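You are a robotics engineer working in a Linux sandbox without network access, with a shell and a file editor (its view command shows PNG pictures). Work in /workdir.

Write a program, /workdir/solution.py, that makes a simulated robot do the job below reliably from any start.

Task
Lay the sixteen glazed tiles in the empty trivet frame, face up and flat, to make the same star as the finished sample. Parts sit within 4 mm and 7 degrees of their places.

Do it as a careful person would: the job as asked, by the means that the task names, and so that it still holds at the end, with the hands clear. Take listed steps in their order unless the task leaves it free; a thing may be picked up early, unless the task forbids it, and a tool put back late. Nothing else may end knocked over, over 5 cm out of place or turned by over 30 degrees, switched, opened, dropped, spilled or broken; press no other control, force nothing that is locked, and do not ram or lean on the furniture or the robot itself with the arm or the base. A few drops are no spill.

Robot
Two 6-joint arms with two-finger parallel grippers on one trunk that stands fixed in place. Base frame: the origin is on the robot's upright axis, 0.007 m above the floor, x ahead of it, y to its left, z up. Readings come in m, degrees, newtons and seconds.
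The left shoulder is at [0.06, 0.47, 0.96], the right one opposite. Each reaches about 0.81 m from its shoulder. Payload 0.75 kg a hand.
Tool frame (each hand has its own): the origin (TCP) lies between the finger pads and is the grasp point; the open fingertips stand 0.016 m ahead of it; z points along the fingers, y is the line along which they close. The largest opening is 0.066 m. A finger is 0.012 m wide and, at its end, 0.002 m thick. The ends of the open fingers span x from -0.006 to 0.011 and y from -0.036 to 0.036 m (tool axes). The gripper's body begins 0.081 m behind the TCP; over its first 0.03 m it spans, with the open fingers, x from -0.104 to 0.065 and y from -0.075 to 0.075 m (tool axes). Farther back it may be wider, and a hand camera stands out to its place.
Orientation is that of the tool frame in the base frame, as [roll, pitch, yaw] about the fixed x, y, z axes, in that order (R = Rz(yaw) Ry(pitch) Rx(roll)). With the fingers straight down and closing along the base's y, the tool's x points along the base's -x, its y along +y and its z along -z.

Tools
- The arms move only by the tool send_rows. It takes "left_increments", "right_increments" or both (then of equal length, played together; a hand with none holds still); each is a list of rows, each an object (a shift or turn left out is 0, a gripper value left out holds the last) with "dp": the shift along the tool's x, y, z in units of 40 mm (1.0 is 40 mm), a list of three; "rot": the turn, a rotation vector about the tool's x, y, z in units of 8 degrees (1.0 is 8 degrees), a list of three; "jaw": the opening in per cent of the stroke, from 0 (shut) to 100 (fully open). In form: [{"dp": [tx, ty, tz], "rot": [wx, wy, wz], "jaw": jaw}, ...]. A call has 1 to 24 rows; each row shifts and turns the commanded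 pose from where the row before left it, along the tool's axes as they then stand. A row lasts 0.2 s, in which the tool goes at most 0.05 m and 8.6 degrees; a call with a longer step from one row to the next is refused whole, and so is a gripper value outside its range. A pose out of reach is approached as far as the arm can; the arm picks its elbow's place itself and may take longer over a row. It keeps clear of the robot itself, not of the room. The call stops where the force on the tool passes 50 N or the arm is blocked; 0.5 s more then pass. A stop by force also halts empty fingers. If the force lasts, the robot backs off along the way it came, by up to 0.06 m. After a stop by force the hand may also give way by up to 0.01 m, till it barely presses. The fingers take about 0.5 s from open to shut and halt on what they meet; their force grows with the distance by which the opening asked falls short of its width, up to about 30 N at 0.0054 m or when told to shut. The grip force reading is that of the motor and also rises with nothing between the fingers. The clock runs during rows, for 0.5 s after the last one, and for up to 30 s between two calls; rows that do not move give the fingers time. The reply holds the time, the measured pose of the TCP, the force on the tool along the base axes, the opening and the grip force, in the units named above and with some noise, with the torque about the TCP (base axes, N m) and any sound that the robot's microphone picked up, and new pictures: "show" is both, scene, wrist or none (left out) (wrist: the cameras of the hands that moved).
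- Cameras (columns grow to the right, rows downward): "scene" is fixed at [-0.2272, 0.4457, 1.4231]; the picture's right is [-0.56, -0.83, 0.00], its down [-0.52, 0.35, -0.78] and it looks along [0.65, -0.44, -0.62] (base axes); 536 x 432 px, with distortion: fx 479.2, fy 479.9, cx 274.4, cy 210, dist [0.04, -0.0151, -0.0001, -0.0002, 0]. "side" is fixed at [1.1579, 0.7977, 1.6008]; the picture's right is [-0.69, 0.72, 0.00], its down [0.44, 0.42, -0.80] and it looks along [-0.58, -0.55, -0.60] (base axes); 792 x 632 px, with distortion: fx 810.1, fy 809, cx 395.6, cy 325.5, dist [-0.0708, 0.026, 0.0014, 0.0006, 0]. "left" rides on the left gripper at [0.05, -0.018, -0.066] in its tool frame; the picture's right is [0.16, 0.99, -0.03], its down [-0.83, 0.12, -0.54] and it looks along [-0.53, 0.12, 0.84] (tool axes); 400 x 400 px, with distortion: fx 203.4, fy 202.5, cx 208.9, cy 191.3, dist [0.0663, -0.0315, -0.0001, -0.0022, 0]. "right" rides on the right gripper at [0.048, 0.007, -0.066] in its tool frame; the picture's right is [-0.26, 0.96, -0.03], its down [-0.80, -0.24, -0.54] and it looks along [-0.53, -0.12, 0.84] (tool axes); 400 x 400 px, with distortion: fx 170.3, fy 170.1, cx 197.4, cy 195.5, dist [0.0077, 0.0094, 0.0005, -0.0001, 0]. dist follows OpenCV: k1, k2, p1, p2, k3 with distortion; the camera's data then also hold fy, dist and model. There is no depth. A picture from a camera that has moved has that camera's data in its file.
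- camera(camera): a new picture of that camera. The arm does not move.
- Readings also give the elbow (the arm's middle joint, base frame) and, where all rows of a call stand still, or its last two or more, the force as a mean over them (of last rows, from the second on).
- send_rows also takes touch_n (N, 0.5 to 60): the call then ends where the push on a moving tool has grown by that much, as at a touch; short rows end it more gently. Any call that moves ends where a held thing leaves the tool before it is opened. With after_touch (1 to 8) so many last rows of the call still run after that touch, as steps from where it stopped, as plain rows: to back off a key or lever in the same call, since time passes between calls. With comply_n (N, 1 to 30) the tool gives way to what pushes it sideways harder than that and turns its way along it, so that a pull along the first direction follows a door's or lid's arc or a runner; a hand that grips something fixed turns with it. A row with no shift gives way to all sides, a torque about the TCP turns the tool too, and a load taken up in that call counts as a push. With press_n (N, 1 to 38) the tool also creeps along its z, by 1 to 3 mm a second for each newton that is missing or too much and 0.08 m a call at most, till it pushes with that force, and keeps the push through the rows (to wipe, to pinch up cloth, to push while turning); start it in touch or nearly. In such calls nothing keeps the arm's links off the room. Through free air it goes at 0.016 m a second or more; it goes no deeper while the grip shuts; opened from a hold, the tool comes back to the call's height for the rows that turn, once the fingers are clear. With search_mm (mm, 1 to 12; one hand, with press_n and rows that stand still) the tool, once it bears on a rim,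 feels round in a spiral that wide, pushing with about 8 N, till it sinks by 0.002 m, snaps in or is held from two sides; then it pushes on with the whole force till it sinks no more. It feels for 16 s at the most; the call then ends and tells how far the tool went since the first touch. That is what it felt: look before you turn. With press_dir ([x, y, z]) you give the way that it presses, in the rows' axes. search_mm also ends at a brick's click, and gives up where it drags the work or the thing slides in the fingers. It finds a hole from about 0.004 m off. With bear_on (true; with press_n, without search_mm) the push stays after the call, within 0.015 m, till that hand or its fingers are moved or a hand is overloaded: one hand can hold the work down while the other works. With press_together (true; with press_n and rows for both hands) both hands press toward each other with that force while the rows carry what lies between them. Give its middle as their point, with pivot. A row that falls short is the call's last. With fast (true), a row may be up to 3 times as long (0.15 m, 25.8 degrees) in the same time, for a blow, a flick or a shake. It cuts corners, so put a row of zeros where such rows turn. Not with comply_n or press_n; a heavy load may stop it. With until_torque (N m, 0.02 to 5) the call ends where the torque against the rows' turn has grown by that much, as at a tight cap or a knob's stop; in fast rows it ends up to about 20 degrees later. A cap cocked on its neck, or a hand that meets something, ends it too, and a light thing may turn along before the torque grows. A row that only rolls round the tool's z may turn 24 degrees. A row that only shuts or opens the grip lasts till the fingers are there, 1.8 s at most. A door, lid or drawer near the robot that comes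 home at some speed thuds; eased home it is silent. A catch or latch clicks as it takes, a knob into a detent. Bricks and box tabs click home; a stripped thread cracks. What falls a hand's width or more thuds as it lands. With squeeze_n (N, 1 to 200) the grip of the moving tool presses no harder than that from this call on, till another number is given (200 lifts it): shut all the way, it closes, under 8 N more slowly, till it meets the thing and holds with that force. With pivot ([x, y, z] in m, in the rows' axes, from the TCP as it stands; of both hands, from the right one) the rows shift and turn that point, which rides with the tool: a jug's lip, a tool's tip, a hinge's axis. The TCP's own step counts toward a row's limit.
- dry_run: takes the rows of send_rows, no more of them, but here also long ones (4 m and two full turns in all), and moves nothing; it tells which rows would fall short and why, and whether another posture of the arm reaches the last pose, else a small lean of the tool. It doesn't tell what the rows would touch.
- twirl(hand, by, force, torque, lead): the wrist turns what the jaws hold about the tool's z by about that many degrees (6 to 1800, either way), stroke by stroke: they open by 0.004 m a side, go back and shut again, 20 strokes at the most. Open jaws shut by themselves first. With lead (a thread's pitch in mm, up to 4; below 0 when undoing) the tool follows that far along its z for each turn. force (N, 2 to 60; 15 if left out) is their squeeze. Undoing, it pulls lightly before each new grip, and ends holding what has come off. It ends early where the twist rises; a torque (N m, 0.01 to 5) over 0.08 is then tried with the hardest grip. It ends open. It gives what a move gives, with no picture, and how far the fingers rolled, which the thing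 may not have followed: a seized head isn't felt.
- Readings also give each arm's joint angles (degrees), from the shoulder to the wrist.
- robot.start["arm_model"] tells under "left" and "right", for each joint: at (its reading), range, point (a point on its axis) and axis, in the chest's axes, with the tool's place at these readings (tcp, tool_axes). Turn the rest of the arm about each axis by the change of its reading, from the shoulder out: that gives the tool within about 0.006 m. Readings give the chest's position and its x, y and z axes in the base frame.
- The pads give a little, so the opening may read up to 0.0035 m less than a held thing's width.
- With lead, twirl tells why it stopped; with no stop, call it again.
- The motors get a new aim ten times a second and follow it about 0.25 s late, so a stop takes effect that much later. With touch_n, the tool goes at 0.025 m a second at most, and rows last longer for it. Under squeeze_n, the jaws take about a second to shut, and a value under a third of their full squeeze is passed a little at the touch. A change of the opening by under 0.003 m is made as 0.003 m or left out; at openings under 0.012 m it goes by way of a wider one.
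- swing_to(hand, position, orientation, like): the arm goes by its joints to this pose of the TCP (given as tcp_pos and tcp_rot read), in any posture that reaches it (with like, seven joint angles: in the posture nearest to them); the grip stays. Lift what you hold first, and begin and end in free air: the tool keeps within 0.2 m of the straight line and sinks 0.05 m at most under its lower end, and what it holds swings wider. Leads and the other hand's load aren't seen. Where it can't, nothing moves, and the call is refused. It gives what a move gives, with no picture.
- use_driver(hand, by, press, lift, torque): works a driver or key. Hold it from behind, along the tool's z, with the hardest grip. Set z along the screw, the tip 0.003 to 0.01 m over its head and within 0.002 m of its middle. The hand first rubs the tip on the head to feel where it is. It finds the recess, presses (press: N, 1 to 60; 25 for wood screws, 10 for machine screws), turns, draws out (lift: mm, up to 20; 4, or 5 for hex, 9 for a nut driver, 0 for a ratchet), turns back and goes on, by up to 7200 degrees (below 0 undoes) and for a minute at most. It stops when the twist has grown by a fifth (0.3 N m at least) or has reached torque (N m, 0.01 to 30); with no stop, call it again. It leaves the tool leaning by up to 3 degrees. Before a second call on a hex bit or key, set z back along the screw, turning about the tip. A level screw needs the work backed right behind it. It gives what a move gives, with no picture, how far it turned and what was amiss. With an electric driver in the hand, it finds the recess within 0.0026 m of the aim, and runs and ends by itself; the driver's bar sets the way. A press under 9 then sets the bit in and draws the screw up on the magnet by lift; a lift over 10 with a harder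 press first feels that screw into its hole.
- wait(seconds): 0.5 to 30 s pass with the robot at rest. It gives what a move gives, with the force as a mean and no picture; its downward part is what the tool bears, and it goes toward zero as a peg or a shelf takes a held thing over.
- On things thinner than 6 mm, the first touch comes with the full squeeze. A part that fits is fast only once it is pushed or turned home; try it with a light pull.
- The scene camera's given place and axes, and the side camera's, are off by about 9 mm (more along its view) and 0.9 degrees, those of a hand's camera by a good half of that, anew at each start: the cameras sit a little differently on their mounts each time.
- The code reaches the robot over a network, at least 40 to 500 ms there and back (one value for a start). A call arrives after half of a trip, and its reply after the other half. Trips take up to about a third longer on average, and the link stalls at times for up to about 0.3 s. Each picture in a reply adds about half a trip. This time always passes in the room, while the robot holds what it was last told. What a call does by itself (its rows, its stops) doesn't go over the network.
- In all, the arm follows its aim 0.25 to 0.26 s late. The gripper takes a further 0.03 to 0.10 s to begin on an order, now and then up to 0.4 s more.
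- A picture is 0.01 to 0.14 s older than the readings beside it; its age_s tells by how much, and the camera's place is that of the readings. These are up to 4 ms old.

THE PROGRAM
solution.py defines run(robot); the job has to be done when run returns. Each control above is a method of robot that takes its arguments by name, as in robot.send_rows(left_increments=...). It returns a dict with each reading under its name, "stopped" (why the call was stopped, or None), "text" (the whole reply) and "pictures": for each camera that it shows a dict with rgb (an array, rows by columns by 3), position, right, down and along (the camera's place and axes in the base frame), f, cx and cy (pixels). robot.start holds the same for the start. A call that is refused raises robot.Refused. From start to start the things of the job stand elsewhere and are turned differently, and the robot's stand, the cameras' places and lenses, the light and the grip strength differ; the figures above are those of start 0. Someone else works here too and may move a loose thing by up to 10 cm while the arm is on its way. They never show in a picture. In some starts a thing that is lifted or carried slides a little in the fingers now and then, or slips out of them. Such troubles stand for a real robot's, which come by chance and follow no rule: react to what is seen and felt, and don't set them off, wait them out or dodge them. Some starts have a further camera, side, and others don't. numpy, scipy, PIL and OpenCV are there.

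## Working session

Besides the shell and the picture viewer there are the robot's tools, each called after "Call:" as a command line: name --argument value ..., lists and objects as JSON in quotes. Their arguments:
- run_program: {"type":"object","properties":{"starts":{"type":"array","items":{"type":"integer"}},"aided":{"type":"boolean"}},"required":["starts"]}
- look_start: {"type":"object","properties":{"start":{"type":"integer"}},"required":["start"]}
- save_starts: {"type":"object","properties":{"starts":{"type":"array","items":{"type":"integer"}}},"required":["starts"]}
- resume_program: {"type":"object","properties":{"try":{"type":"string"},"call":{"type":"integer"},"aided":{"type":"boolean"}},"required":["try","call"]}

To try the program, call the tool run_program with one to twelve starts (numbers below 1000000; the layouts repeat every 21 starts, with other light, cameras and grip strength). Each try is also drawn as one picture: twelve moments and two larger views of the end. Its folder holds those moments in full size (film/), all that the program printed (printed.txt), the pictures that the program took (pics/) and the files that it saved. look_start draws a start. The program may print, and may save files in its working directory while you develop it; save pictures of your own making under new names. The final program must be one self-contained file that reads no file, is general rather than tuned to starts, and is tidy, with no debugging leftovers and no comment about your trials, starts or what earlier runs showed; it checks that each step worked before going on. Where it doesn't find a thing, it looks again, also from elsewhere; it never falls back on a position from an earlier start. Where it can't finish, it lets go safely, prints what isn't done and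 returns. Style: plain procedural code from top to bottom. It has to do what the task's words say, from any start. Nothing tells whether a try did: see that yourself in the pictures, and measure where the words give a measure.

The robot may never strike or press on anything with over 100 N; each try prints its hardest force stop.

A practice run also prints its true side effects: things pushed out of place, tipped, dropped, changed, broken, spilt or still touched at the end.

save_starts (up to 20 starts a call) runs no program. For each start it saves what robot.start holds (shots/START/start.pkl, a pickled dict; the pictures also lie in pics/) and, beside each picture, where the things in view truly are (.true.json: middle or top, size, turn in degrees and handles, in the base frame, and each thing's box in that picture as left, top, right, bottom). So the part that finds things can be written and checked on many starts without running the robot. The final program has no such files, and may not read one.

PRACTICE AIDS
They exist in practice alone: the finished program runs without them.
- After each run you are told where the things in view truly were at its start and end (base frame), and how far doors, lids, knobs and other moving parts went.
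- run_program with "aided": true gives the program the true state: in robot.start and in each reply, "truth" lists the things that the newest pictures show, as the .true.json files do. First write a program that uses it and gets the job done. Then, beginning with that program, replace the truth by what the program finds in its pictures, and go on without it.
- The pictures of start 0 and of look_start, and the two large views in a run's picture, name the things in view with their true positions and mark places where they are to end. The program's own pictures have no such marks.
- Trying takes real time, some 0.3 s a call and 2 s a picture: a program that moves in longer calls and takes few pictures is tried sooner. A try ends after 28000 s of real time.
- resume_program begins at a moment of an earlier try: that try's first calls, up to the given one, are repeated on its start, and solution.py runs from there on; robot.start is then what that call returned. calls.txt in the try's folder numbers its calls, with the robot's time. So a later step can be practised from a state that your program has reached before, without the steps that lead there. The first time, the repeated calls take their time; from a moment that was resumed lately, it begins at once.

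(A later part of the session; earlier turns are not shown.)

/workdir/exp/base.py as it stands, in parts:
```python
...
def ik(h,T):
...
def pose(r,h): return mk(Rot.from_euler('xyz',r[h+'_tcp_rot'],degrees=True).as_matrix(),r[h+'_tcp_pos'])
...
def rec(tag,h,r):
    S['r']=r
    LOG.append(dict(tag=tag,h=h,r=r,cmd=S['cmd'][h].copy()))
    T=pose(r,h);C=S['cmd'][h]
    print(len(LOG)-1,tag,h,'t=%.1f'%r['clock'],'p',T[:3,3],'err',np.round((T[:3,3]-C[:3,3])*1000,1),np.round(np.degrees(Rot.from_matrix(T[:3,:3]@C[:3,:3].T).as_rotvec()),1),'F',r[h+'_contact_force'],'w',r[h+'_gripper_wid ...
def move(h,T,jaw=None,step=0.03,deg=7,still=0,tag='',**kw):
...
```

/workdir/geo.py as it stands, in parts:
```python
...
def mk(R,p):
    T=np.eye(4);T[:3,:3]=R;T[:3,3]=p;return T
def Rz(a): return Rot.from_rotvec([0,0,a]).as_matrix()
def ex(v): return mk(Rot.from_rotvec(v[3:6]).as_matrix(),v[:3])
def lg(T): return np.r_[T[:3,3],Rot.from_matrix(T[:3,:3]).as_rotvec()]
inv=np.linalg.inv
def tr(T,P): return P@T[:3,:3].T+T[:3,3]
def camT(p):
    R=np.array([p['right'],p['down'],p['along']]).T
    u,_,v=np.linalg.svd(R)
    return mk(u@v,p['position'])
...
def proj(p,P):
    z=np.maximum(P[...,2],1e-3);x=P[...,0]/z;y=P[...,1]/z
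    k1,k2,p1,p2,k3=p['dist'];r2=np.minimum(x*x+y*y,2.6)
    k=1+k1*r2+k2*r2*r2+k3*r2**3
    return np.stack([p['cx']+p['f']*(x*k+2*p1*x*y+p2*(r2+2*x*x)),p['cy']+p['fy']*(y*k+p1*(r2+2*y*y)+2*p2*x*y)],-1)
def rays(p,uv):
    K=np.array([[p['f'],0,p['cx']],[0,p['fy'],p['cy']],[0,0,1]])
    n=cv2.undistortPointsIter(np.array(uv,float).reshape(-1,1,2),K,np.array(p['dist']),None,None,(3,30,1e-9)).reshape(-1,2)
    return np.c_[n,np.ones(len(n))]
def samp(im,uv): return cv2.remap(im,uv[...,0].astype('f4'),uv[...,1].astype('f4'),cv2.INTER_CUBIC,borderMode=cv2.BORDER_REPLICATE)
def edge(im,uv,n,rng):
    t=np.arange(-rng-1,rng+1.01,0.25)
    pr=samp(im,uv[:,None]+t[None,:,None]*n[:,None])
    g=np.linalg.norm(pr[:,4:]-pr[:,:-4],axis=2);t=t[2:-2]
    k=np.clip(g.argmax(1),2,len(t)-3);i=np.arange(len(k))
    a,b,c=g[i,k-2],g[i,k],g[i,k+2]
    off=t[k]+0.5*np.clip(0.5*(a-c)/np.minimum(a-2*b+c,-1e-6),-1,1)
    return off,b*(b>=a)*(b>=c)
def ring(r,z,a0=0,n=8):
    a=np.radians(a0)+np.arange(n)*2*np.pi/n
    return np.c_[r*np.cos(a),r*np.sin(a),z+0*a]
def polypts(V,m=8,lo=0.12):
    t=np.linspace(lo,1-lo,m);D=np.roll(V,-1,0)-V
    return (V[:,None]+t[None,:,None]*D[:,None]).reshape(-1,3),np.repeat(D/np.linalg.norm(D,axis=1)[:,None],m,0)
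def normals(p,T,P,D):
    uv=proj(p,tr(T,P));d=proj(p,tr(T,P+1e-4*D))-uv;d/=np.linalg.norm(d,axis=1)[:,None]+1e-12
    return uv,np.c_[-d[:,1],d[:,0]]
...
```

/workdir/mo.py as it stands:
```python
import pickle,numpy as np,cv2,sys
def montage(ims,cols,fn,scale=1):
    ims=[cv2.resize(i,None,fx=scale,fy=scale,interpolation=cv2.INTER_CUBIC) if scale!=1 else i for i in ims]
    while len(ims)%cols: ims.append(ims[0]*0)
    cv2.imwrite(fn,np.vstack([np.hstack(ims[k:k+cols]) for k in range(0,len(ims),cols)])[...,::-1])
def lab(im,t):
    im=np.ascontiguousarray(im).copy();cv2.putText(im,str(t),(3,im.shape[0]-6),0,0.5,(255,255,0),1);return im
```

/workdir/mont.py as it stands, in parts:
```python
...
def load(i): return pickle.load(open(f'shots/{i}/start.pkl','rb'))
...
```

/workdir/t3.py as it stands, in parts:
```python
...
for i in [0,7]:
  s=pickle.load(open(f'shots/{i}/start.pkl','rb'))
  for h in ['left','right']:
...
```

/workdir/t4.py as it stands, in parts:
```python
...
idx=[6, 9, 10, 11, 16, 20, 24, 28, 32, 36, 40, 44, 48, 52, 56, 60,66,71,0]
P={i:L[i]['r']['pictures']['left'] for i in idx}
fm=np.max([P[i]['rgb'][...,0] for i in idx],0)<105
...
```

View /workdir/v/z.png

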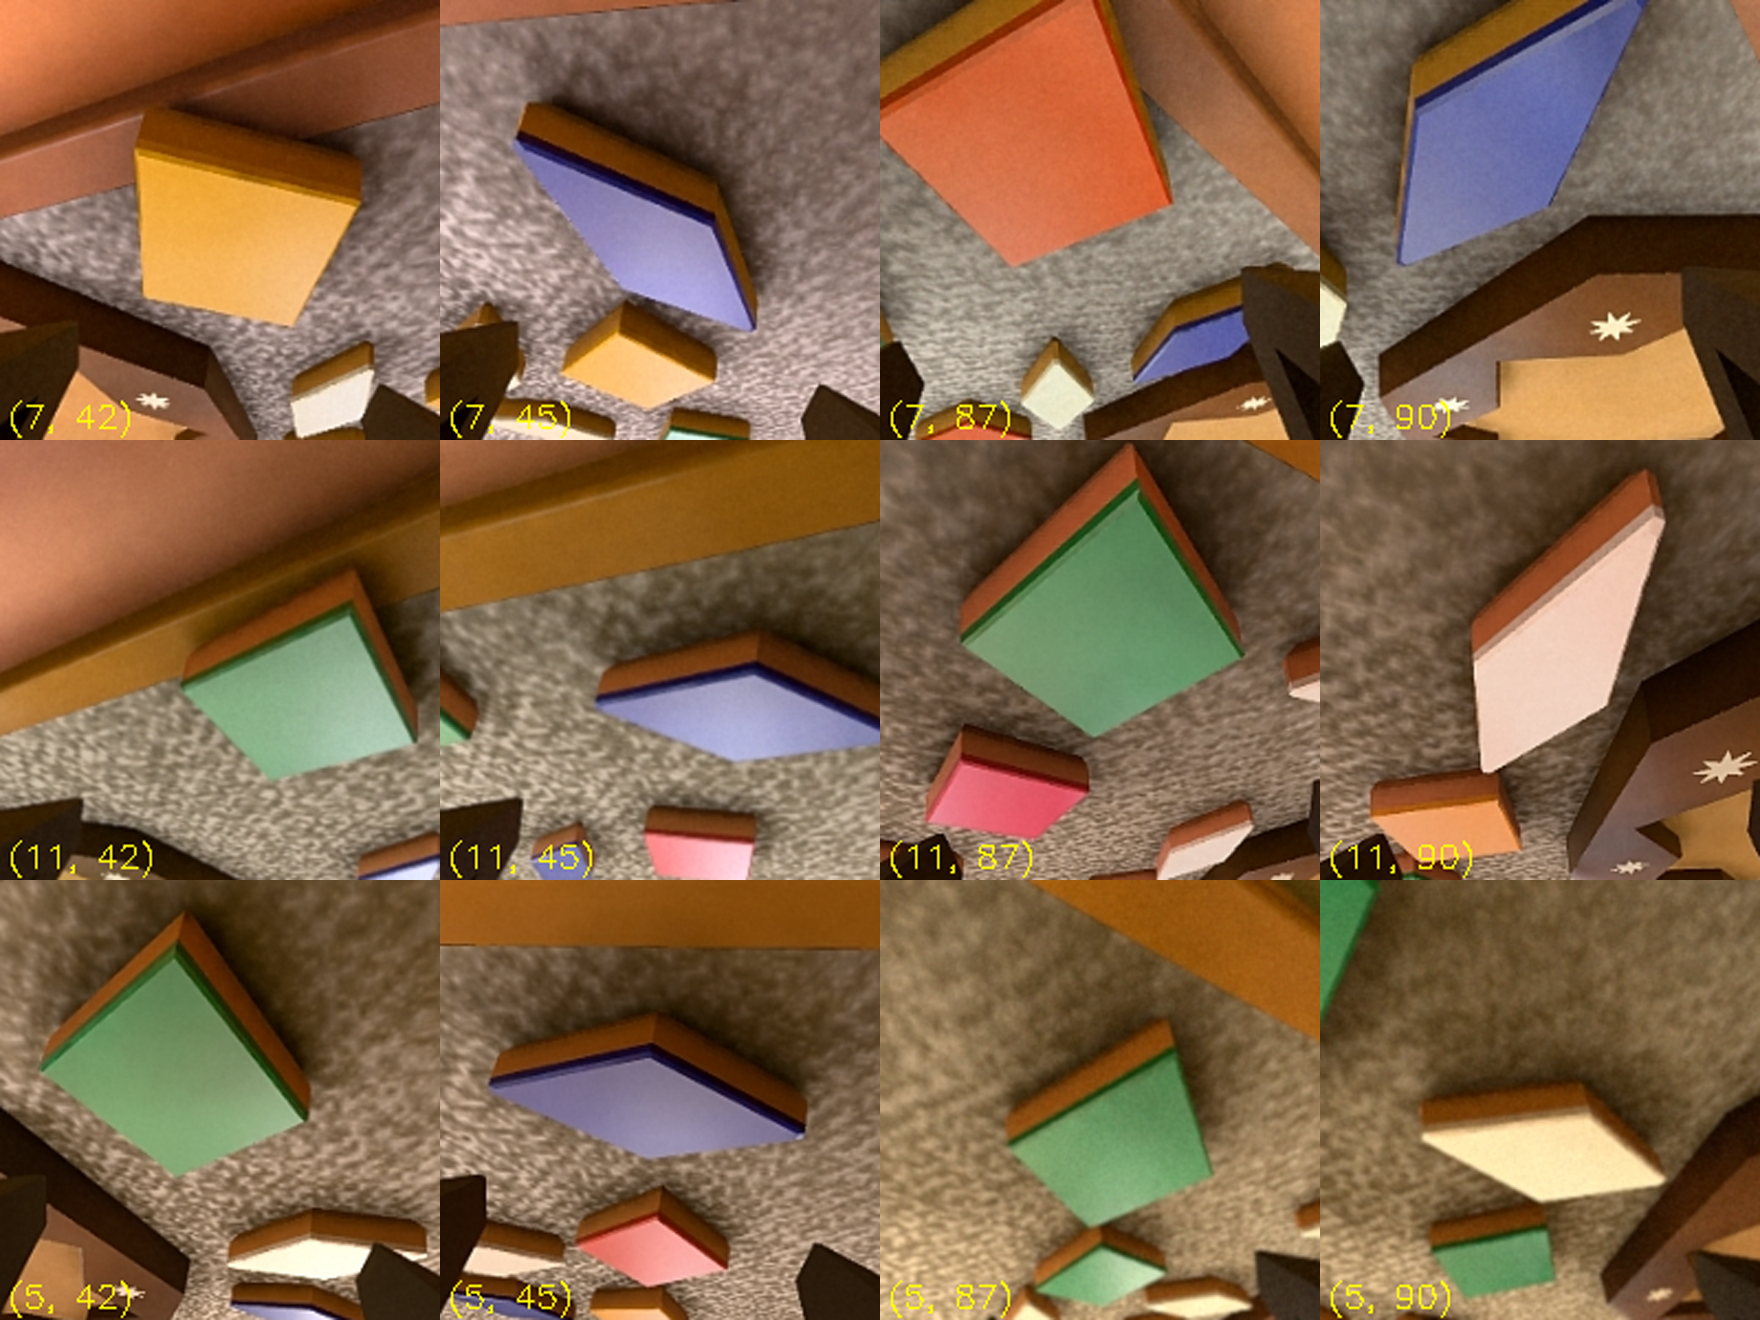

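```bash
cd /workdir; cat > t5.py <<'E'
import sys;sys.path.insert(0,'exp')
from base import *
np.set_printoptions(precision=2,suppress=True,linewidth=170,floatmode='fixed',sign=' ')
L=pickle.load(open('runs/004_start7/log.pkl','rb'))
J=[0,1,3,4,5,6]
pq=pc=None
for i,e in enumerate(L):
    if i<5: continue
    q=ik('left',pose(e['r'],'left'))[J];c=ik('left',e['cmd'])[J]
    if pq is not None and i<62: print(i,e['tag'].ljust(5),'dc',c-pc,'dq',q-pq,'e',c-q)
    pq,pc=q,c
E
python3 t5.py; python3 -c "import matplotlib"
```

```text
6 snap  dc [ 0.00  0.00  0.00  0.00  0.00  0.00] dq [ 0.00  0.00  0.00  0.00  0.00  0.00] e [ 0.16 -0.27 -0.93 -0.26 -0.11  0.13]
7 zero  dc [ 0.00  0.00  0.00  0.00  0.00  0.00] dq [-0.00  0.03 -0.07  0.01  0.04 -0.01] e [ 0.17 -0.30 -0.86 -0.27 -0.15  0.15]
8 zero  dc [ 0.00  0.00  0.00  0.00  0.00  0.00] dq [ 0.00  0.00  0.00  0.00  0.00  0.00] e [ 0.17 -0.30 -0.86 -0.27 -0.15  0.15]
9       dc [ -0.24   6.10   5.10  -1.97 -10.91   3.22] dq [ -0.00   6.24   4.21  -1.84 -10.86   2.81] e [-0.07 -0.44  0.03 -0.40 -0.20  0.56]
10       dc [ 0.00  5.16  4.88 -3.17 -9.60  4.33] dq [-0.03  5.05  4.80 -3.10 -9.39  4.34] e [-0.04 -0.33  0.11 -0.47 -0.41  0.54]
11       dc [ 0.00  2.85  1.00 -1.74 -3.62  2.17] dq [-0.02  2.56  1.49 -1.83 -3.80  2.16] e [-0.03 -0.04 -0.38 -0.37 -0.23  0.55]
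12 snap  dc [ 0.00  0.00  0.00  0.00  0.00  0.00] dq [ 0.00  0.00  0.00  0.00  0.00  0.00] e [-0.03 -0.04 -0.38 -0.37 -0.23  0.55]
13 s0+1  dc [-0.18  0.22 -0.42  0.23  0.14 -0.38] dq [-0.07  0.37  0.11 -0.02 -0.17  0.05] e [-0.14 -0.19 -0.91 -0.13  0.08  0.12]
14 s0+1  dc [-0.18  0.22 -0.42  0.23  0.14 -0.38] dq [-0.08  0.16 -0.04 -0.08  0.14  0.01] e [-0.24 -0.14 -1.30  0.17  0.08 -0.28]
15 s0+1  dc [-0.18  0.22 -0.43  0.23  0.14 -0.38] dq [-0.27  0.34 -0.57  0.39 -0.03 -0.69] e [-0.15 -0.26 -1.16  0.00  0.26  0.03]
16 s0+1  dc [-0.18  0.22 -0.43  0.22  0.15 -0.38] dq [-0.15  0.17 -0.49  0.30  0.12 -0.44] e [-0.17 -0.20 -1.10 -0.07  0.28  0.09]
17 s0+1  dc [-0.18  0.22 -0.44  0.22  0.15 -0.38] dq [-0.20  0.40 -0.71  0.21  0.27 -0.32] e [-0.15 -0.38 -0.83 -0.06  0.16  0.04]
18 s0+1  dc [-0.18  0.23 -0.44  0.22  0.15 -0.37] dq [-0.22  0.16 -0.37  0.25  0.14 -0.44] e [-0.11 -0.31 -0.90 -0.08  0.17  0.10]
19 s0+1  dc [-0.18  0.23 -0.45  0.22  0.16 -0.37] dq [-0.13  0.18 -0.31  0.22  0.06 -0.41] e [-0.15 -0.26 -1.04 -0.08  0.27  0.13]
20 s0+1  dc [-0.17  0.23 -0.45  0.22  0.16 -0.37] dq [-0.18  0.28 -0.37  0.09  0.06 -0.16] e [-0.14 -0.30 -1.12  0.04  0.37 -0.08]
21 s0-1  dc [ 0.17 -0.23  0.45 -0.22 -0.16  0.37] dq [ 0.01  0.01 -0.03  0.00  0.02  0.00] e [ 0.02 -0.55 -0.64 -0.18  0.19  0.29]
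22 s0-1  dc [ 0.18 -0.23  0.45 -0.22 -0.16  0.37] dq [-0.03 -0.02  0.03  0.09 -0.05 -0.01] e [ 0.23 -0.76 -0.22 -0.49  0.09  0.68]
23 s0-1  dc [ 0.18 -0.23  0.44 -0.22 -0.15  0.37] dq [ 0.19  0.03  0.12 -0.41  0.00  0.62] e [ 0.21 -1.02  0.10 -0.31 -0.06  0.44]
24 s0-1  dc [ 0.18 -0.22  0.44 -0.22 -0.15  0.38] dq [ 0.07  0.02  0.51 -0.08  0.04  0.23] e [ 0.32 -1.26  0.03 -0.45 -0.25  0.59]
25 s0-1  dc [ 0.18 -0.22  0.43 -0.22 -0.15  0.38] dq [ 0.27 -0.01  0.21 -0.35 -0.09  0.48] e [ 0.22 -1.48  0.25 -0.33 -0.31  0.49]
26 s0-1  dc [ 0.18 -0.22  0.43 -0.23 -0.14  0.38] dq [ 0.15 -0.05  0.48 -0.23 -0.13  0.40] e [ 0.25 -1.65  0.20 -0.32 -0.32  0.47]
27 s0-1  dc [ 0.18 -0.22  0.42 -0.23 -0.14  0.38] dq [ 0.27  0.04  0.41 -0.16 -0.07  0.36] e [ 0.15 -1.91  0.22 -0.39 -0.39  0.49]
28 s0-1  dc [ 0.18 -0.22  0.42 -0.23 -0.14  0.38] dq [ 0.19  0.03  0.51 -0.31 -0.23  0.52] e [ 0.15 -2.15  0.13 -0.31 -0.29  0.35]
29 s1+1  dc [-0.13 -0.29  0.56 -0.05 -0.30 -0.02] dq [-0.00 -0.01  0.50  0.03 -0.34 -0.03] e [ 0.02 -2.44  0.19 -0.39 -0.25  0.35]
30 s1+1  dc [-0.13 -0.29  0.56 -0.04 -0.29 -0.03] dq [ 0.02 -0.46  0.70 -0.06 -0.25  0.02] e [-0.13 -2.26  0.05 -0.37 -0.30  0.30]
31 s1+1  dc [-0.14 -0.28  0.55 -0.04 -0.29 -0.03] dq [-0.17 -0.19  0.46  0.04 -0.34 -0.04] e [-0.10 -2.35  0.14 -0.46 -0.25  0.32]
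32 s1+1  dc [-0.14 -0.28  0.55 -0.04 -0.29 -0.03] dq [-0.02 -0.27  0.60 -0.20 -0.42  0.12] e [-0.22 -2.37  0.08 -0.30 -0.12  0.16]
33 s1+1  dc [-0.14 -0.28  0.54 -0.04 -0.29 -0.03] dq [-0.26 -0.47  0.79 -0.07 -0.35 -0.02] e [-0.09 -2.18 -0.17 -0.27 -0.05  0.15]
34 s1+1  dc [-0.14 -0.28  0.54 -0.04 -0.29 -0.04] dq [-0.06 -0.30  0.57  0.01 -0.19 -0.00] e [-0.18 -2.15 -0.20 -0.32 -0.15  0.12]
35 s1+1  dc [-0.14 -0.27  0.53 -0.04 -0.28 -0.04] dq [-0.11 -0.30  0.49  0.04 -0.23 -0.18] e [-0.20 -2.12 -0.15 -0.40 -0.20  0.27]
36 s1+1  dc [-0.14 -0.27  0.53 -0.04 -0.28 -0.04] dq [-0.16 -0.24  0.53 -0.23 -0.37  0.20] e [-0.18 -2.16 -0.15 -0.21 -0.11  0.03]
37 s1-1  dc [ 0.14  0.27 -0.53  0.04  0.28  0.04] dq [-0.00 -0.01  0.09  0.07 -0.00 -0.05] e [-0.04 -1.88 -0.78 -0.24  0.17  0.12]
38 s1-1  dc [ 0.14  0.27 -0.53  0.04  0.28  0.04] dq [ 0.01 -0.04 -0.40 -0.17  0.21  0.16] e [ 0.09 -1.56 -0.91 -0.03  0.25 -0.00]
39 s1-1  dc [ 0.14  0.28 -0.54  0.04  0.29  0.04] dq [-0.02  0.01 -0.46  0.29  0.27 -0.34] e [ 0.25 -1.30 -0.99 -0.28  0.26  0.37]
40 s1-1  dc [ 0.14  0.28 -0.54  0.04  0.29  0.03] dq [ 0.21 -0.03 -0.58 -0.25  0.32  0.28] e [ 0.18 -0.98 -0.95  0.02  0.23  0.12]
41 s1-1  dc [ 0.14  0.28 -0.55  0.04  0.29  0.03] dq [ 0.00 -0.02 -0.48  0.15  0.14 -0.13] e [ 0.31 -0.68 -1.02 -0.09  0.38  0.29]
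42 s1-1  dc [ 0.14  0.28 -0.55  0.04  0.29  0.03] dq [ 0.20  0.04 -0.66  0.04  0.45  0.11] e [ 0.24 -0.44 -0.91 -0.09  0.22  0.20]
43 s1-1  dc [ 0.13  0.29 -0.56  0.04  0.29  0.03] dq [ 0.15  0.32 -0.64  0.02  0.23 -0.03] e [ 0.22 -0.48 -0.83 -0.07  0.28  0.25]
44 s1-1  dc [ 0.13  0.29 -0.56  0.05  0.30  0.02] dq [ 0.22  0.19 -0.43  0.05  0.27  0.02] e [ 0.13 -0.38 -0.96 -0.07  0.31  0.26]
45 s2+1  dc [ 0.00 -0.20 -0.05  0.12  0.23 -0.15] dq [ 0.00 -0.02  0.02  0.14  0.18 -0.03] e [ 0.13 -0.56 -1.03 -0.08  0.36  0.14]
46 s2+1  dc [ 0.00 -0.20 -0.05  0.12  0.23 -0.15] dq [ 0.01  0.03 -0.26  0.18  0.44 -0.19] e [ 0.12 -0.79 -0.82 -0.14  0.16  0.18]
47 s2+1  dc [ 0.00 -0.20 -0.05  0.12  0.23 -0.15] dq [-0.00  0.06 -0.09  0.05  0.14 -0.13] e [ 0.12 -1.05 -0.78 -0.07  0.25  0.16]
48 s2+1  dc [ 0.00 -0.20 -0.06  0.12  0.24 -0.15] dq [-0.04 -0.07 -0.14  0.23  0.27 -0.26] e [ 0.16 -1.17 -0.70 -0.18  0.22  0.28]
49 s2+1  dc [ 0.00 -0.19 -0.06  0.12  0.24 -0.15] dq [ 0.01 -0.01  0.02  0.01  0.10 -0.09] e [ 0.15 -1.35 -0.78 -0.07  0.36  0.22]
50 s2+1  dc [ 0.00 -0.19 -0.06  0.12  0.24 -0.15] dq [-0.02  0.03 -0.10  0.25  0.23 -0.24] e [ 0.17 -1.58 -0.74 -0.21  0.37  0.31]
51 s2+1  dc [ 0.00 -0.19 -0.06  0.12  0.24 -0.15] dq [ 0.04  0.03  0.01 -0.12  0.26  0.14] e [ 0.13 -1.79 -0.81  0.02  0.36  0.03]
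52 s2+1  dc [ 0.00 -0.19 -0.07  0.12  0.24 -0.14] dq [-0.01  0.01 -0.19  0.32  0.44 -0.40] e [ 0.14 -1.99 -0.69 -0.18  0.16  0.29]
53 s2-1  dc [ 0.00  0.19  0.07 -0.12 -0.24  0.14] dq [-0.01  0.01 -0.02  0.01  0.01 -0.02] e [ 0.15 -1.81 -0.60 -0.30 -0.09  0.45]
54 s2-1  dc [ 0.00  0.19  0.06 -0.12 -0.24  0.15] dq [ 0.03 -0.02  0.06 -0.20 -0.33  0.20] e [ 0.12 -1.60 -0.60 -0.22  0.00  0.39]
55 s2-1  dc [ 0.00  0.19  0.06 -0.12 -0.24  0.15] dq [-0.01 -0.01  0.08 -0.09 -0.28  0.08] e [ 0.13 -1.39 -0.61 -0.25  0.04  0.46]
56 s2-1  dc [ 0.00  0.19  0.06 -0.12 -0.24  0.15] dq [-0.02  0.01 -0.05  0.00 -0.08  0.06] e [ 0.15 -1.21 -0.51 -0.37 -0.11  0.55]
57 s2-1  dc [ 0.00  0.20  0.06 -0.12 -0.24  0.15] dq [ 0.01 -0.01 -0.04 -0.12 -0.14  0.19] e [ 0.14 -1.00 -0.42 -0.38 -0.21  0.51]
58 s2-1  dc [ 0.00  0.20  0.05 -0.12 -0.23  0.15] dq [-0.00  0.04 -0.08 -0.04 -0.17  0.03] e [ 0.14 -0.84 -0.28 -0.46 -0.27  0.63]
59 s2-1  dc [ 0.00  0.20  0.05 -0.12 -0.23  0.15] dq [ 0.01 -0.01  0.03 -0.22 -0.18  0.36] e [ 0.13 -0.62 -0.26 -0.36 -0.33  0.42]
60 s2-1  dc [ 0.00  0.20  0.05 -0.12 -0.23  0.15] dq [-0.00 -0.01  0.07 -0.21 -0.36  0.18] e [ 0.13 -0.41 -0.29 -0.28 -0.20  0.39]
61       dc [ 0.00  0.00  0.00  0.00  0.00  0.00] dq [-0.01  0.04  0.11 -0.09 -0.00  0.27] e [ 0.14 -0.45 -0.40 -0.19 -0.20  0.11]Traceback (most recent call last):
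  File "<string>", line 1, in <module>
    import matplotlib
ModuleNotFoundError: No module named 'matplotlib'
```

```bash
cd /workdir; cat > t6.py <<'E'
from geo import *
# finger silhouette model
def fmodel(g,w):
    xa,xb,th,sb,sc,sy,si,zb,gap=g
    P=[];D=[];lab_=[]
    for s in (1,-1):
        y=w/2+gap
        A=np.array([xa,y,.016]);B=np.array([xb,y,.016+zb]);C=A+[0,th,0]
        segs=[(C+np.array([sc,sy,-1])*.04,C,24),(A,B,8),(B,B+np.array([-sb,si,-1])*.05,24)]
        for a,b,m in segs:
            t=np.linspace(.15 if m==8 else .06,.85 if m==8 else .94,m)
            P.append((a+t[:,None]*(b-a))*[1,s,1]);D.append(np.tile((b-a)/np.linalg.norm(b-a)*[1,s,1]*s,(m,1)))
    return np.vstack(P),np.vstack(D)
g=np.array([.0085,-.003,.001,.3,.3,.2,0,0,0])
cams=[]
for i in range(21):
    s=pickle.load(open(f'shots/{i}/start.pkl','rb'))
    for h in ['left','right']:
        p=s['pictures'][h];X=inv(pose(s,h))@camT(p);pics=[(p,s[h+'_gripper_width'])]
        if i in (5,7,11):
            L=pickle.load(open(f'runs/005_start{i}/log.pkl','rb'))
            pics+=[(e['r']['pictures'][h],e['r'][h+'_gripper_width']) for e in L if e['tag']=='view' and e['h']==h][5:9]
        cams.append(dict(X0=X,pics=pics,n=(i,h)))
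def coarse(c,g):
    p,w=c['pics'][0];im=cv2.GaussianBlur(np.clip(p['rgb'].max(2).astype('f4'),50,130),(0,0),1.2)
    P,D=fmodel(g,w);Ti=inv(c['X0']);uv,n=normals(p,Ti,P,D);best=np.zeros(3)
    for st in [.002,.0005]:
        G=best+np.stack(np.meshgrid(*[np.arange(-6,7)*st]*3),-1).reshape(-1,3)
        uv=proj(p,tr(Ti,P[None]-G[:,None]))
        sc=(samp(im,uv+n*2.5)-samp(im,uv-n*2.5)).mean(1);best=G[abs(sc).argmax()]
    return np.r_[best,0,0,0],sc[abs(sc).argmax()]
for it in range(2):
  for c in cams: c['v'],c['sc']=coarse(c,g)
  for rng in [8,5,3,2] if it==0 else [3,2,1.5]:
    for c in cams:
        c['obs']=[]
        for p,w in c['pics']:
            P,D=fmodel(g,w);X=mk(Rot.from_rotvec(c['v'][3:]).as_matrix()@c['X0'][:3,:3],c['X0'][:3,3]+c['v'][:3])
            uv,n=normals(p,inv(X),P,D);off,s=edge(p['rgb'].astype('f4'),uv,n,rng)
            ok=(s>15)&(uv>3).all(1)&(uv<396).all(1);c['obs'].append((ok,uv+off[:,None]*n,n))
    def res(g,v,c):
        X=mk(Rot.from_rotvec(v[3:]).as_matrix()@c['X0'][:3,:3],c['X0'][:3,3]+v[:3]);o=[]
        for (p,w),(ok,q,n) in zip(c['pics'],c['obs']): o.append(((proj(p,tr(inv(X),fmodel(g,w)[0][ok]))-q[ok])*n[ok]).sum(1))
        return np.concatenate(o)
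    for k in range(5):
        N=9+6*len(cams);H=np.zeros((N,N));b=np.zeros(N);al=[]
        for j,c in enumerate(cams):
            x=np.r_[g,c['v']];r=res(g,c['v'],c);al.append(r);c['m']=np.median(abs(r))
            J=np.array([(res((x+e)[:9],(x+e)[9:],c)-r)/1e-6 for e in np.eye(15)*1e-6]).T
            w=1/(0.5**2)/(1+(r/(rng/4))**2);ix=np.r_[:9,9+6*j:15+6*j]
            H[np.ix_(ix,ix)]+=J.T@(J*w[:,None]);b[ix]-=J.T@(w*r)
            pr=1/np.r_[[.003]*3,[.005]*3]**2;H[ix[9:],ix[9:]]+=pr;b[ix[9:]]-=pr*c['v']
        d=np.linalg.solve(H,b);g=g+d[:9]
        for j,c in enumerate(cams): c['v']=c['v']+d[9+6*j:15+6*j]
    print(g*1000,np.median(abs(np.concatenate(al))))
print(np.sqrt(np.diag(inv(H)))[:9]*1000)
V=np.array([c['v'] for c in cams]);print(V.mean(0)*1000,V.std(0)*1000,abs(V).max(0)*1000)
print([(c['n'],round(c['m'],2),int(c['sc'])) for c in cams if c['m']>0.15 or len(c['pics'])>1])
ims=[]
for c in cams:
    if len(c['pics'])>1:
      for p,w in c['pics'][2::2]:
        v=c['v'];X=mk(Rot.from_rotvec(v[3:]).as_matrix()@c['X0'][:3,:3],c['X0'][:3,3]+v[:3])
        im=p['rgb'].copy()
        for u in proj(p,tr(inv(X),fmodel(g,w)[0])): cv2.circle(im,tuple(np.round(u).astype(int)),0,(0,255,255))
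        ims.append(im)
montage(ims[:8],4,'v/z.png')
pickle.dump({c['n']:mk(Rot.from_rotvec(c['v'][3:]).as_matrix()@c['X0'][:3,:3],c['X0'][:3,3]+c['v'][:3]) for c in cams},open('X.pkl','wb'))
E
time python3 t6.py
```

```text
[  8.5876  -1.1629   1.3902 349.872  223.6414 373.7568  91.3322  -1.0303   0.1389] 0.18956967664989893
[  8.6435  -1.2191   1.8566 360.1182 202.3944 430.4487  98.8501   0.089   -0.043 ] 0.1088110977585045
[  8.5878  -1.2324   1.9941 360.0882 200.2002 436.4186  98.9578   0.0837  -0.0475] 0.10135857783517571
[  8.5899  -1.2239   2.0109 359.2859 200.2471 436.6136  98.6599   0.0919  -0.0513] 0.09605176183471195
[  9.1348  -0.6803   1.9954 359.7998 200.2344 437.1861  98.9832   0.0655  -0.0507] 0.10197907979592827
[  9.124   -0.693    2.0039 358.6369 200.423  436.6018  98.4823   0.0711  -0.0455] 0.09454232272488625
[  9.1224  -0.696    1.9966 358.025  200.5111 436.3602  98.2345   0.0623  -0.0462] 0.09479053031669273
[0.469  0.469  0.0932 2.046  1.5981 3.449  0.8472 0.0906 0.0194]
[ 0.0001  0.1489  0.4872 -0.3518  0.0723 -0.5239] [5.1964 2.7508 5.5755 4.2385 4.4936 4.8665] [14.7968  7.918  13.5278  9.3038 10.2778 13.8509]
[((5, 'left'), np.float64(0.1), 60), ((5, 'right'), np.float64(0.14), 62), ((7, 'left'), np.float64(0.09), 68), ((7, 'right'), np.float64(0.1), 63), ((11, 'left'), np.float64(0.12), 61), ((11, 'right'), np.float64(0.14), 62)]
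real	0m9.892s
user	0m10.150s
sys	0m0.359s
```

View /workdir/v/z.png

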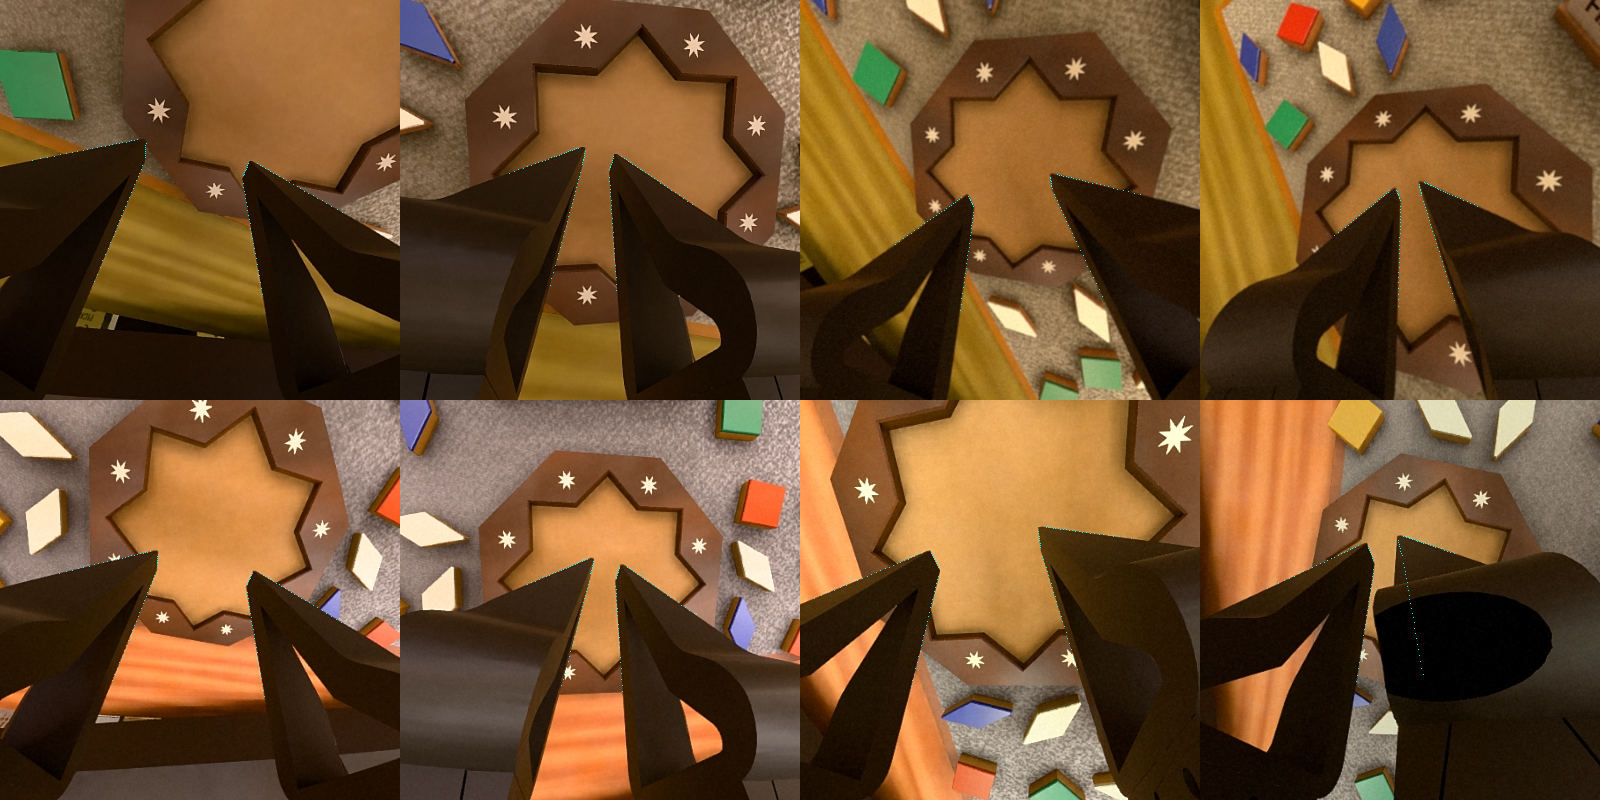

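```bash
cd /workdir; cat > vis.py <<'E'
from geo import *
R_OUT=0.125;k_=R_OUT/0.1315
R_MARK=0.10362*k_;R_IN=0.08086*k_;R_TIP=0.10566*k_
def star2(r1,r2,z): 
    V=np.zeros((16,3));V[0::2]=ring(r1,z);V[1::2]=ring(r2,z,22.5);return V
def find_marks(rgb):
    b=cv2.GaussianBlur(rgb.min(2).astype('f4'),(0,0),0.7);out=[]
    for r in (34,27,21,16,12,9,7,5,4):
        y,x=np.mgrid[-r-1:r+2,-r-1:r+2];d=np.hypot(x,y)
        rim=cv2.dilate(b,(abs(d-r)<0.6).astype('u1'));mid=cv2.GaussianBlur(b,(0,0),r/4.5)
        sc=(mid-rim)/(mid+20)
        for v,u in zip(*np.nonzero((sc>0.17)&(mid>70)&(mid==cv2.dilate(mid,np.ones((5,5)))))):
            if min(u,v,b.shape[1]-1-u,b.shape[0]-1-v)<=r: continue
            w=np.clip((b[v-r-1:v+r+2,u-r-1:u+r+2]-rim[v,u])/(mid[v,u]-rim[v,u])-0.1,0,0.7)*(d<r)
            out.append((u+(w*x).sum()/w.sum(),v+(w*y).sum()/w.sum(),np.sqrt(w.sum()/0.7/np.pi),sc[v,u]))
    keep=[]
    for m in sorted(out,key=lambda m:-m[3]):
        if all(np.hypot(m[0]-k[0],m[1]-k[1])>k[2]+2 for k in keep): keep.append(m)
    return np.array(keep[:60]).reshape(-1,4)
def find_rings(p,least=5):
    M=find_marks(p['rgb'])
    if len(M)<least: return [],M
    n=rays(p,M[:,:2])[:,:2];O=ring(R_MARK,0);D=np.linalg.norm(M[:,None,:2]-M[None,:,:2],axis=2);H=[]
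    for j in range(len(M)):
        nb=[k for k in np.argsort(D[j])[1:] if 0.5<M[k,2]/M[j,2]<2 and 4<D[j,k]/M[j,2]<26][:8]
        for a in nb:
            for c in nb:
                if a==c: continue
                _,rs,ts=cv2.solveP3P(O[:3],np.ascontiguousarray(n[[a,j,c]]),np.eye(3),None,cv2.SOLVEPNP_AP3P)
                for r,t in zip(rs,ts):
                    if not np.isfinite(r).all(): continue
                    T=mk(cv2.Rodrigues(r)[0],t.ravel())
                    if T[:3,2]@T[:3,3]>0: continue
                    e=np.linalg.norm(proj(p,tr(T,O))[:,None]-M[None,:,:2],axis=2)/(0.1*min(D[j,a],D[j,c]))
                    H.append((np.clip(1-e.min(1)**2,0,1).sum(),T,e.min(1)<1,e.argmin(1)))
    out=[];used=set()
    for sc,T,ok,j in sorted(H,key=lambda h:-h[0]):
        if ok.sum()<least or used&set(j[ok]): continue
        r=least_squares(lambda v:(proj(p,tr(T@ex(v),O[ok]))-M[j[ok],:2]).ravel(),np.zeros(6),loss='soft_l1',f_scale=0.3)
        if np.median(abs(r.fun))>0.4: continue
        used|=set(j[ok]);out.append((T@ex(r.x),ok.sum(),np.sqrt((r.fun**2).mean())))
    return out,M
def finger_mask(p,X,w):
    m=np.zeros((400,400),'u1')
    for s in (1,-1):
        V=[]
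        for t in np.linspace(0,0.06,7):
            V+=[[x,s*(w/2+y),.016-t] for x in (.0091+.2*t,-.0007-.358*t) for y in (.098*t,.002+.436*t)]
        cv2.fillConvexPoly(m,cv2.convexHull(np.clip(proj(p,tr(inv(X),np.array(V))),-3000,3000).astype('i4')),1)
    return cv2.dilate(m,np.ones((7,7)))>0
def refine_frame(p,T,fm,M):
    a=[polypts(star2(R_IN,R_TIP,-0.00085)),polypts(star2(R_IN,R_TIP,-0.00945)),polypts(ring(R_OUT,-0.00085),14)]
    Pm,D=np.vstack([x[0] for x in a]),np.vstack([x[1] for x in a]);O=ring(R_MARK,0)
    for rng in (2,1):
        uv,n=normals(p,T,Pm,D)
        ok=(uv>5).all(1)&(uv<394).all(1);u=np.clip(uv,0,399).astype(int);ok&=~fm[u[:,1],u[:,0]]
        C=inv(T)[:3,3];N=np.c_[-D[:,1],D[:,0],0*D[:,0]]
        vis=((C-Pm)*N).sum(1)/C[2]
        ok[:128]&=(vis[:128]<0)|(vis[:128]*0.009/C[2]*p['f']>4);ok[128:256]&=vis[128:256]*0.009/C[2]*p['f']>3;ok[256:]&=vis[256:]>0
        off,s=edge(p['rgb'].astype('f4'),uv,n,rng);ok&=s>8;q=uv+off[:,None]*n
        e=np.linalg.norm(proj(p,tr(T,O))[:,None]-M[None,:,:2],axis=2);k=e.min(1)<rng;j=e.argmin(1)[k]
        r=least_squares(lambda v:np.r_[((proj(p,tr(T@ex(v),Pm[ok]))-q[ok])*n[ok]).sum(1),3*(proj(p,tr(T@ex(v),O[k]))-M[j,:2]).ravel()],np.zeros(6),loss='cauchy',f_scale=0.5)
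        T=T@ex(r.x)
    return T
E
cat > t7.py <<'E'
from vis import *
import time
XS=pickle.load(open('X.pkl','rb'));D={}
for s in [7,11,5]:
    L=pickle.load(open(f'runs/005_start{s}/log.pkl','rb'))
    fr=L[0]['r']['truth'][0];k=fr['size'][0]/0.25
    F=mk(Rz(np.radians(fr['yaw'])),fr['centre'][:2]+[fr['centre'][2]+0.009*k])
    for h in ['left','right']:
        X=XS[s,h];D[s,h]=[]
        for i,e in enumerate(L):
            if h not in e['r'].get('pictures',{}) or e['tag'] in('tile','graze'): continue
            p=e['r']['pictures'][h];t0=time.time();R,M=find_rings(p,4)
            Tt=pose(e['r'],h);R=[r for r in R if (camT(p)@r[0])[2,2]>0.95]
            if not R: print(s,h,i,'none',len(M));continue
            T=refine_frame(p,R[0][0],finger_mask(p,X,e['r'][h+'_gripper_width']),M);T[:3,3]*=k
            T=min([T@mk(Rz(a*np.pi/4),0) for a in range(8)],key=lambda T:np.linalg.norm(lg(inv(F)@camT(p)@T)[3:]))
            true=F@inv(T)@inv(X);D[s,h].append((Tt,true,F))
            if s==11 or (s==7 and h=='left'): print(s,h[0],i,R[0][1],np.round((true[:3,3]-Tt[:3,3])*1000,1),np.round(np.degrees(Rot.from_matrix(true[:3,:3]@Tt[:3,:3].T).as_rotvec()),2),np.round(e['r'][h+'_joint angles']))
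pickle.dump(D,open('kin.pkl','wb'));print(time.time()-t0)
E
time python3 t7.py
```

```text
7 l 0 7 [4.3 3.9 0.6] [ 0.6   2.25 -1.22] [52. 16.  0. 72.  0. 93. 51.]
7 l 4 6 [ 4.9  8.3 -4.4] [1.8  0.98 0.52] [  58.   37.    0.   78.  -40.   43. -112.]
7 l 5 7 [ 4.2  7.7 -4.3] [1.75 1.04 0.27] [  57.   42.    0.   74.  -32.   42. -122.]
7 l 6 6 [ 2.3  6.8 -3.5] [ 1.55  1.64 -0.09] [  57.   46.    0.   58.  -25.   62. -117.]
7 left 7 none 6
7 l 8 7 [ 1.3  6.1 -3.2] [ 1.1   1.93 -0.68] [  54.   49.    0.   43.  -16.   77. -127.]
7 l 9 8 [ 1.7  6.4 -4. ] [ 1.45  1.73 -0.32] [  58.   49.    0.   44.  -22.   74. -122.]
7 left 10 none 7
7 left 11 none 5
7 l 12 5 [ 3.1  7.2 -4.9] [1.56 1.09 0.03] [  55.   38.    0.   71.  -24.   44. -138.]
7 l 13 8 [ 2.1  6.1 -4.6] [ 1.39  1.37 -0.4 ] [  54.   28.    0.   74.  -15.   53. -150.]
7 l 15 6 [ 1.6  4.5 -3.1] [ 0.48  0.97 -1.05] [ 45.  39.   0.  76.  22.  35. 143.]
7 l 16 7 [ 1.3  6.1 -0.9] [-0.04  1.25 -1.56] [ 45.  48.   0.  44.  14.  79. 124.]
7 l 17 7 [ 1.9  5.9 -0.8] [-0.09  1.12 -1.64] [ 44.  53.   0.  39.  22.  76. 118.]
7 l 18 6 [ 1.7  4.4 -0.7] [-0.32  0.88 -1.5 ] [ 42.  46.   0.  59.  33.  59. 114.]
7 l 19 7 [ 2.   4.4 -0.5] [-0.49  0.79 -1.6 ] [ 40.  44.   0.  61.  38.  61. 106.]
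7 l 20 7 [ 1.4  5.5 -2.1] [ 0.08  1.07 -1.34] [ 45.  39.   0.  65.  20.  56. 136.]
7 l 21 7 [ 1.5  4.9 -0.6] [-0.42  0.61 -1.57] [ 40.  48.   0.  52.  35.  66. 109.]
7 left 22 none 6
7 l 23 6 [ 1.8  5.9 -2. ] [ 0.26  1.31 -1.34] [ 46.  50.   0.  48.  12.  66. 145.]
7 l 24 7 [ 1.3  5.6 -3. ] [ 0.38  1.21 -1.19] [ 46.  28.   0.  74.  14.  53. 150.]
7 l 25 6 [-0.3  2.  -2.7] [ 0.21  1.3  -1.16] [ 25.  22.   0.  86.  16.  47. 148.]
7 right 52 none 4
7 right 53 none 5
7 right 55 none 4
7 right 56 none 4
7 right 60 none 6
7 right 63 none 6
7 right 67 none 5
7 right 68 none 4
11 l 0 6 [ 3.  -5.2 -1. ] [ 1.03 -3.24 -3.53] [50.  8.  0. 82.  0. 90. 50.]
11 l 4 7 [ -6.2 -10.9   2.9] [ 2.71 -2.96 -4.76] [  50.   47.    0.   62.  -35.   48. -119.]
11 l 5 7 [-5.3 -9.9  2.8] [ 2.63 -3.08 -4.57] [  49.   51.    0.   56.  -28.   48. -128.]
11 l 6 7 [-3.5 -7.8  2.9] [ 2.49 -3.21 -3.82] [  48.   57.    0.   34.  -22.   74. -124.]
11 l 7 5 [-2.  -6.   0.8] [ 2.16 -3.14 -4.18] [  44.   54.    0.   47.   -8.   67. -153.]
11 l 8 5 [  4.7 -12.4   5.7] [ 5.76 -0.61 -5.34] [  47.   60.    0.   34.  -14.   77. -123.]
11 l 9 6 [-4.4 -9.6  3.5] [ 2.88 -2.87 -4.22] [  49.   56.    0.   43.  -32.   63. -120.]
11 l 10 7 [-5.3 -9.2  2.2] [ 2.46 -3.18 -4.72] [  47.   50.    0.   62.  -22.   42. -140.]
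11 l 11 5 [-1.6 -7.   1.3] [ 2.1  -2.91 -4.  ] [  48.   61.    0.   32.  -14.   79. -122.]
11 l 12 6 [-4.7 -8.2  2.2] [ 2.61 -3.47 -4.22] [  48.   55.    0.   46.  -19.   53. -145.]
11 l 13 8 [-4.2 -7.9  2.3] [ 2.54 -3.44 -4.17] [  47.   30.    0.   73.  -15.   53. -149.]
11 l 15 7 [-3.1 -4.3 -2.8] [ 2.3  -4.46 -2.82] [ 38.  52.   0.  40.  19.  64. 139.]
11 l 16 7 [-1.8 -3.1 -3.5] [ 1.7  -4.15 -2.94] [ 39.  55.   0.  38.  18.  74. 127.]
11 l 17 6 [-1.7 -2.7 -3.9] [ 1.65 -4.   -3.17] [ 37.  51.   0.  44.  17.  76. 123.]
11 l 18 7 [-2.9 -3.9 -2.7] [ 2.3  -4.28 -2.99] [ 38.  53.   0.  44.  18.  60. 142.]
11 l 19 8 [-3.  -4.6 -0.6] [ 2.15 -4.14 -3.11] [ 42.  53.   0.  38.   6.  66. 167.]
11 l 20 8 [-2.4 -4.4 -0.9] [ 2.18 -3.91 -3.13] [ 40.  57.   0.  32.   5.  72. 166.]
11 l 21 6 [-3.7 -3.4 -2.9] [ 2.17 -4.37 -3.31] [ 38.  50.   0.  55.  22.  51. 138.]
11 l 22 5 [-1.2 -3.4 -2.3] [ 1.92 -3.77 -3.34] [ 39.  60.   0.  35.  10.  74. 141.]
11 l 23 6 [-3.1 -4.7 -1.6] [ 2.32 -4.3  -2.97] [ 40.  54.   0.  40.  13.  61. 154.]
11 l 24 7 [-3.5 -4.1 -1.6] [ 2.36 -4.27 -3.33] [ 39.  29.   0.  74.  15.  52. 150.]
11 left 25 none 5
11 right 0 none 17
11 right 49 none 4
11 right 50 none 5
11 r 51 4 [-0.2  0.   0.6] [ 0.83  0.08 -1.15] [ 43.  58.   0.  38.   9.  70. 153.]
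11 right 52 none 4
11 r 53 4 [-0.4  0.1  0.4] [ 0.87 -0.   -1.12] [ 43.  59.   0.  34.   6.  74. 156.]
11 right 54 none 4
11 r 55 4 [ 0.2 -0.5  0.5] [ 0.87 -0.01 -1.18] [ 42.  58.   0.  36.  14.  74. 133.]
11 r 56 4 [3.9 0.3 1.2] [ 0.03  1.38 -1.  ] [ 36.  57.   0.  40.  31.  75. 106.]
11 right 57 none 4
11 r 58 6 [ 0.  -0.8  0.4] [ 0.84  0.19 -1.21] [ 42.  30.   0.  73.  15.  53. 150.]
11 r 60 7 [-1.9  1.3 -0.2] [ 1.09 -0.19 -0.69] [  51.   49.    0.   43.  -18.   76. -125.]
11 r 61 4 [-1.7  1.2  0.2] [ 1.08 -0.22 -0.86] [  51.   59.    0.   34.  -14.   78. -125.]
11 r 62 4 [-1.4  0.7  0.6] [ 1.15 -0.11 -0.85] [  48.   57.    0.   42.  -12.   64. -146.]
11 r 63 4 [-1.8  1.5  0. ] [ 0.92 -0.26 -0.88] [  48.   56.    0.   39.  -13.   78. -128.]
11 r 64 4 [-2.8 -0.4 -0.8] [ 1.76 -0.35 -0.92] [  51.   58.    0.   34.  -16.   67. -143.]
11 r 65 6 [-1.6  0.6  0.2] [ 1.06 -0.19 -0.96] [  49.   51.    0.   45.  -10.   68. -151.]
11 right 66 none 3
11 r 67 7 [-1.7  1.7 -0.5] [ 1.17 -0.08 -0.47] [  54.   53.    0.   40.  -31.   74. -110.]
11 r 68 6 [-2.2  1.2 -0.6] [ 1.23 -0.18 -0.39] [  55.   59.    0.   32.  -34.   70. -118.]
11 r 69 6 [-1.7  0.2  0.1] [ 1.18  0.05 -0.78] [  50.   30.    0.   73.  -15.   53. -150.]
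11 r 70 4 [-1.7  1.2 -0.1] [ 1.14 -0.27 -0.75] [  34.   29.    0.   73.  -15.   51. -149.]
5 left 0 none 10
5 left 10 none 3
5 left 19 none 5
5 left 20 none 3
5 left 21 none 3
5 left 22 none 2
5 left 23 none 2
0.05983424186706543
real	0m7.102s
user	0m7.019s
sys	0m0.200s
```

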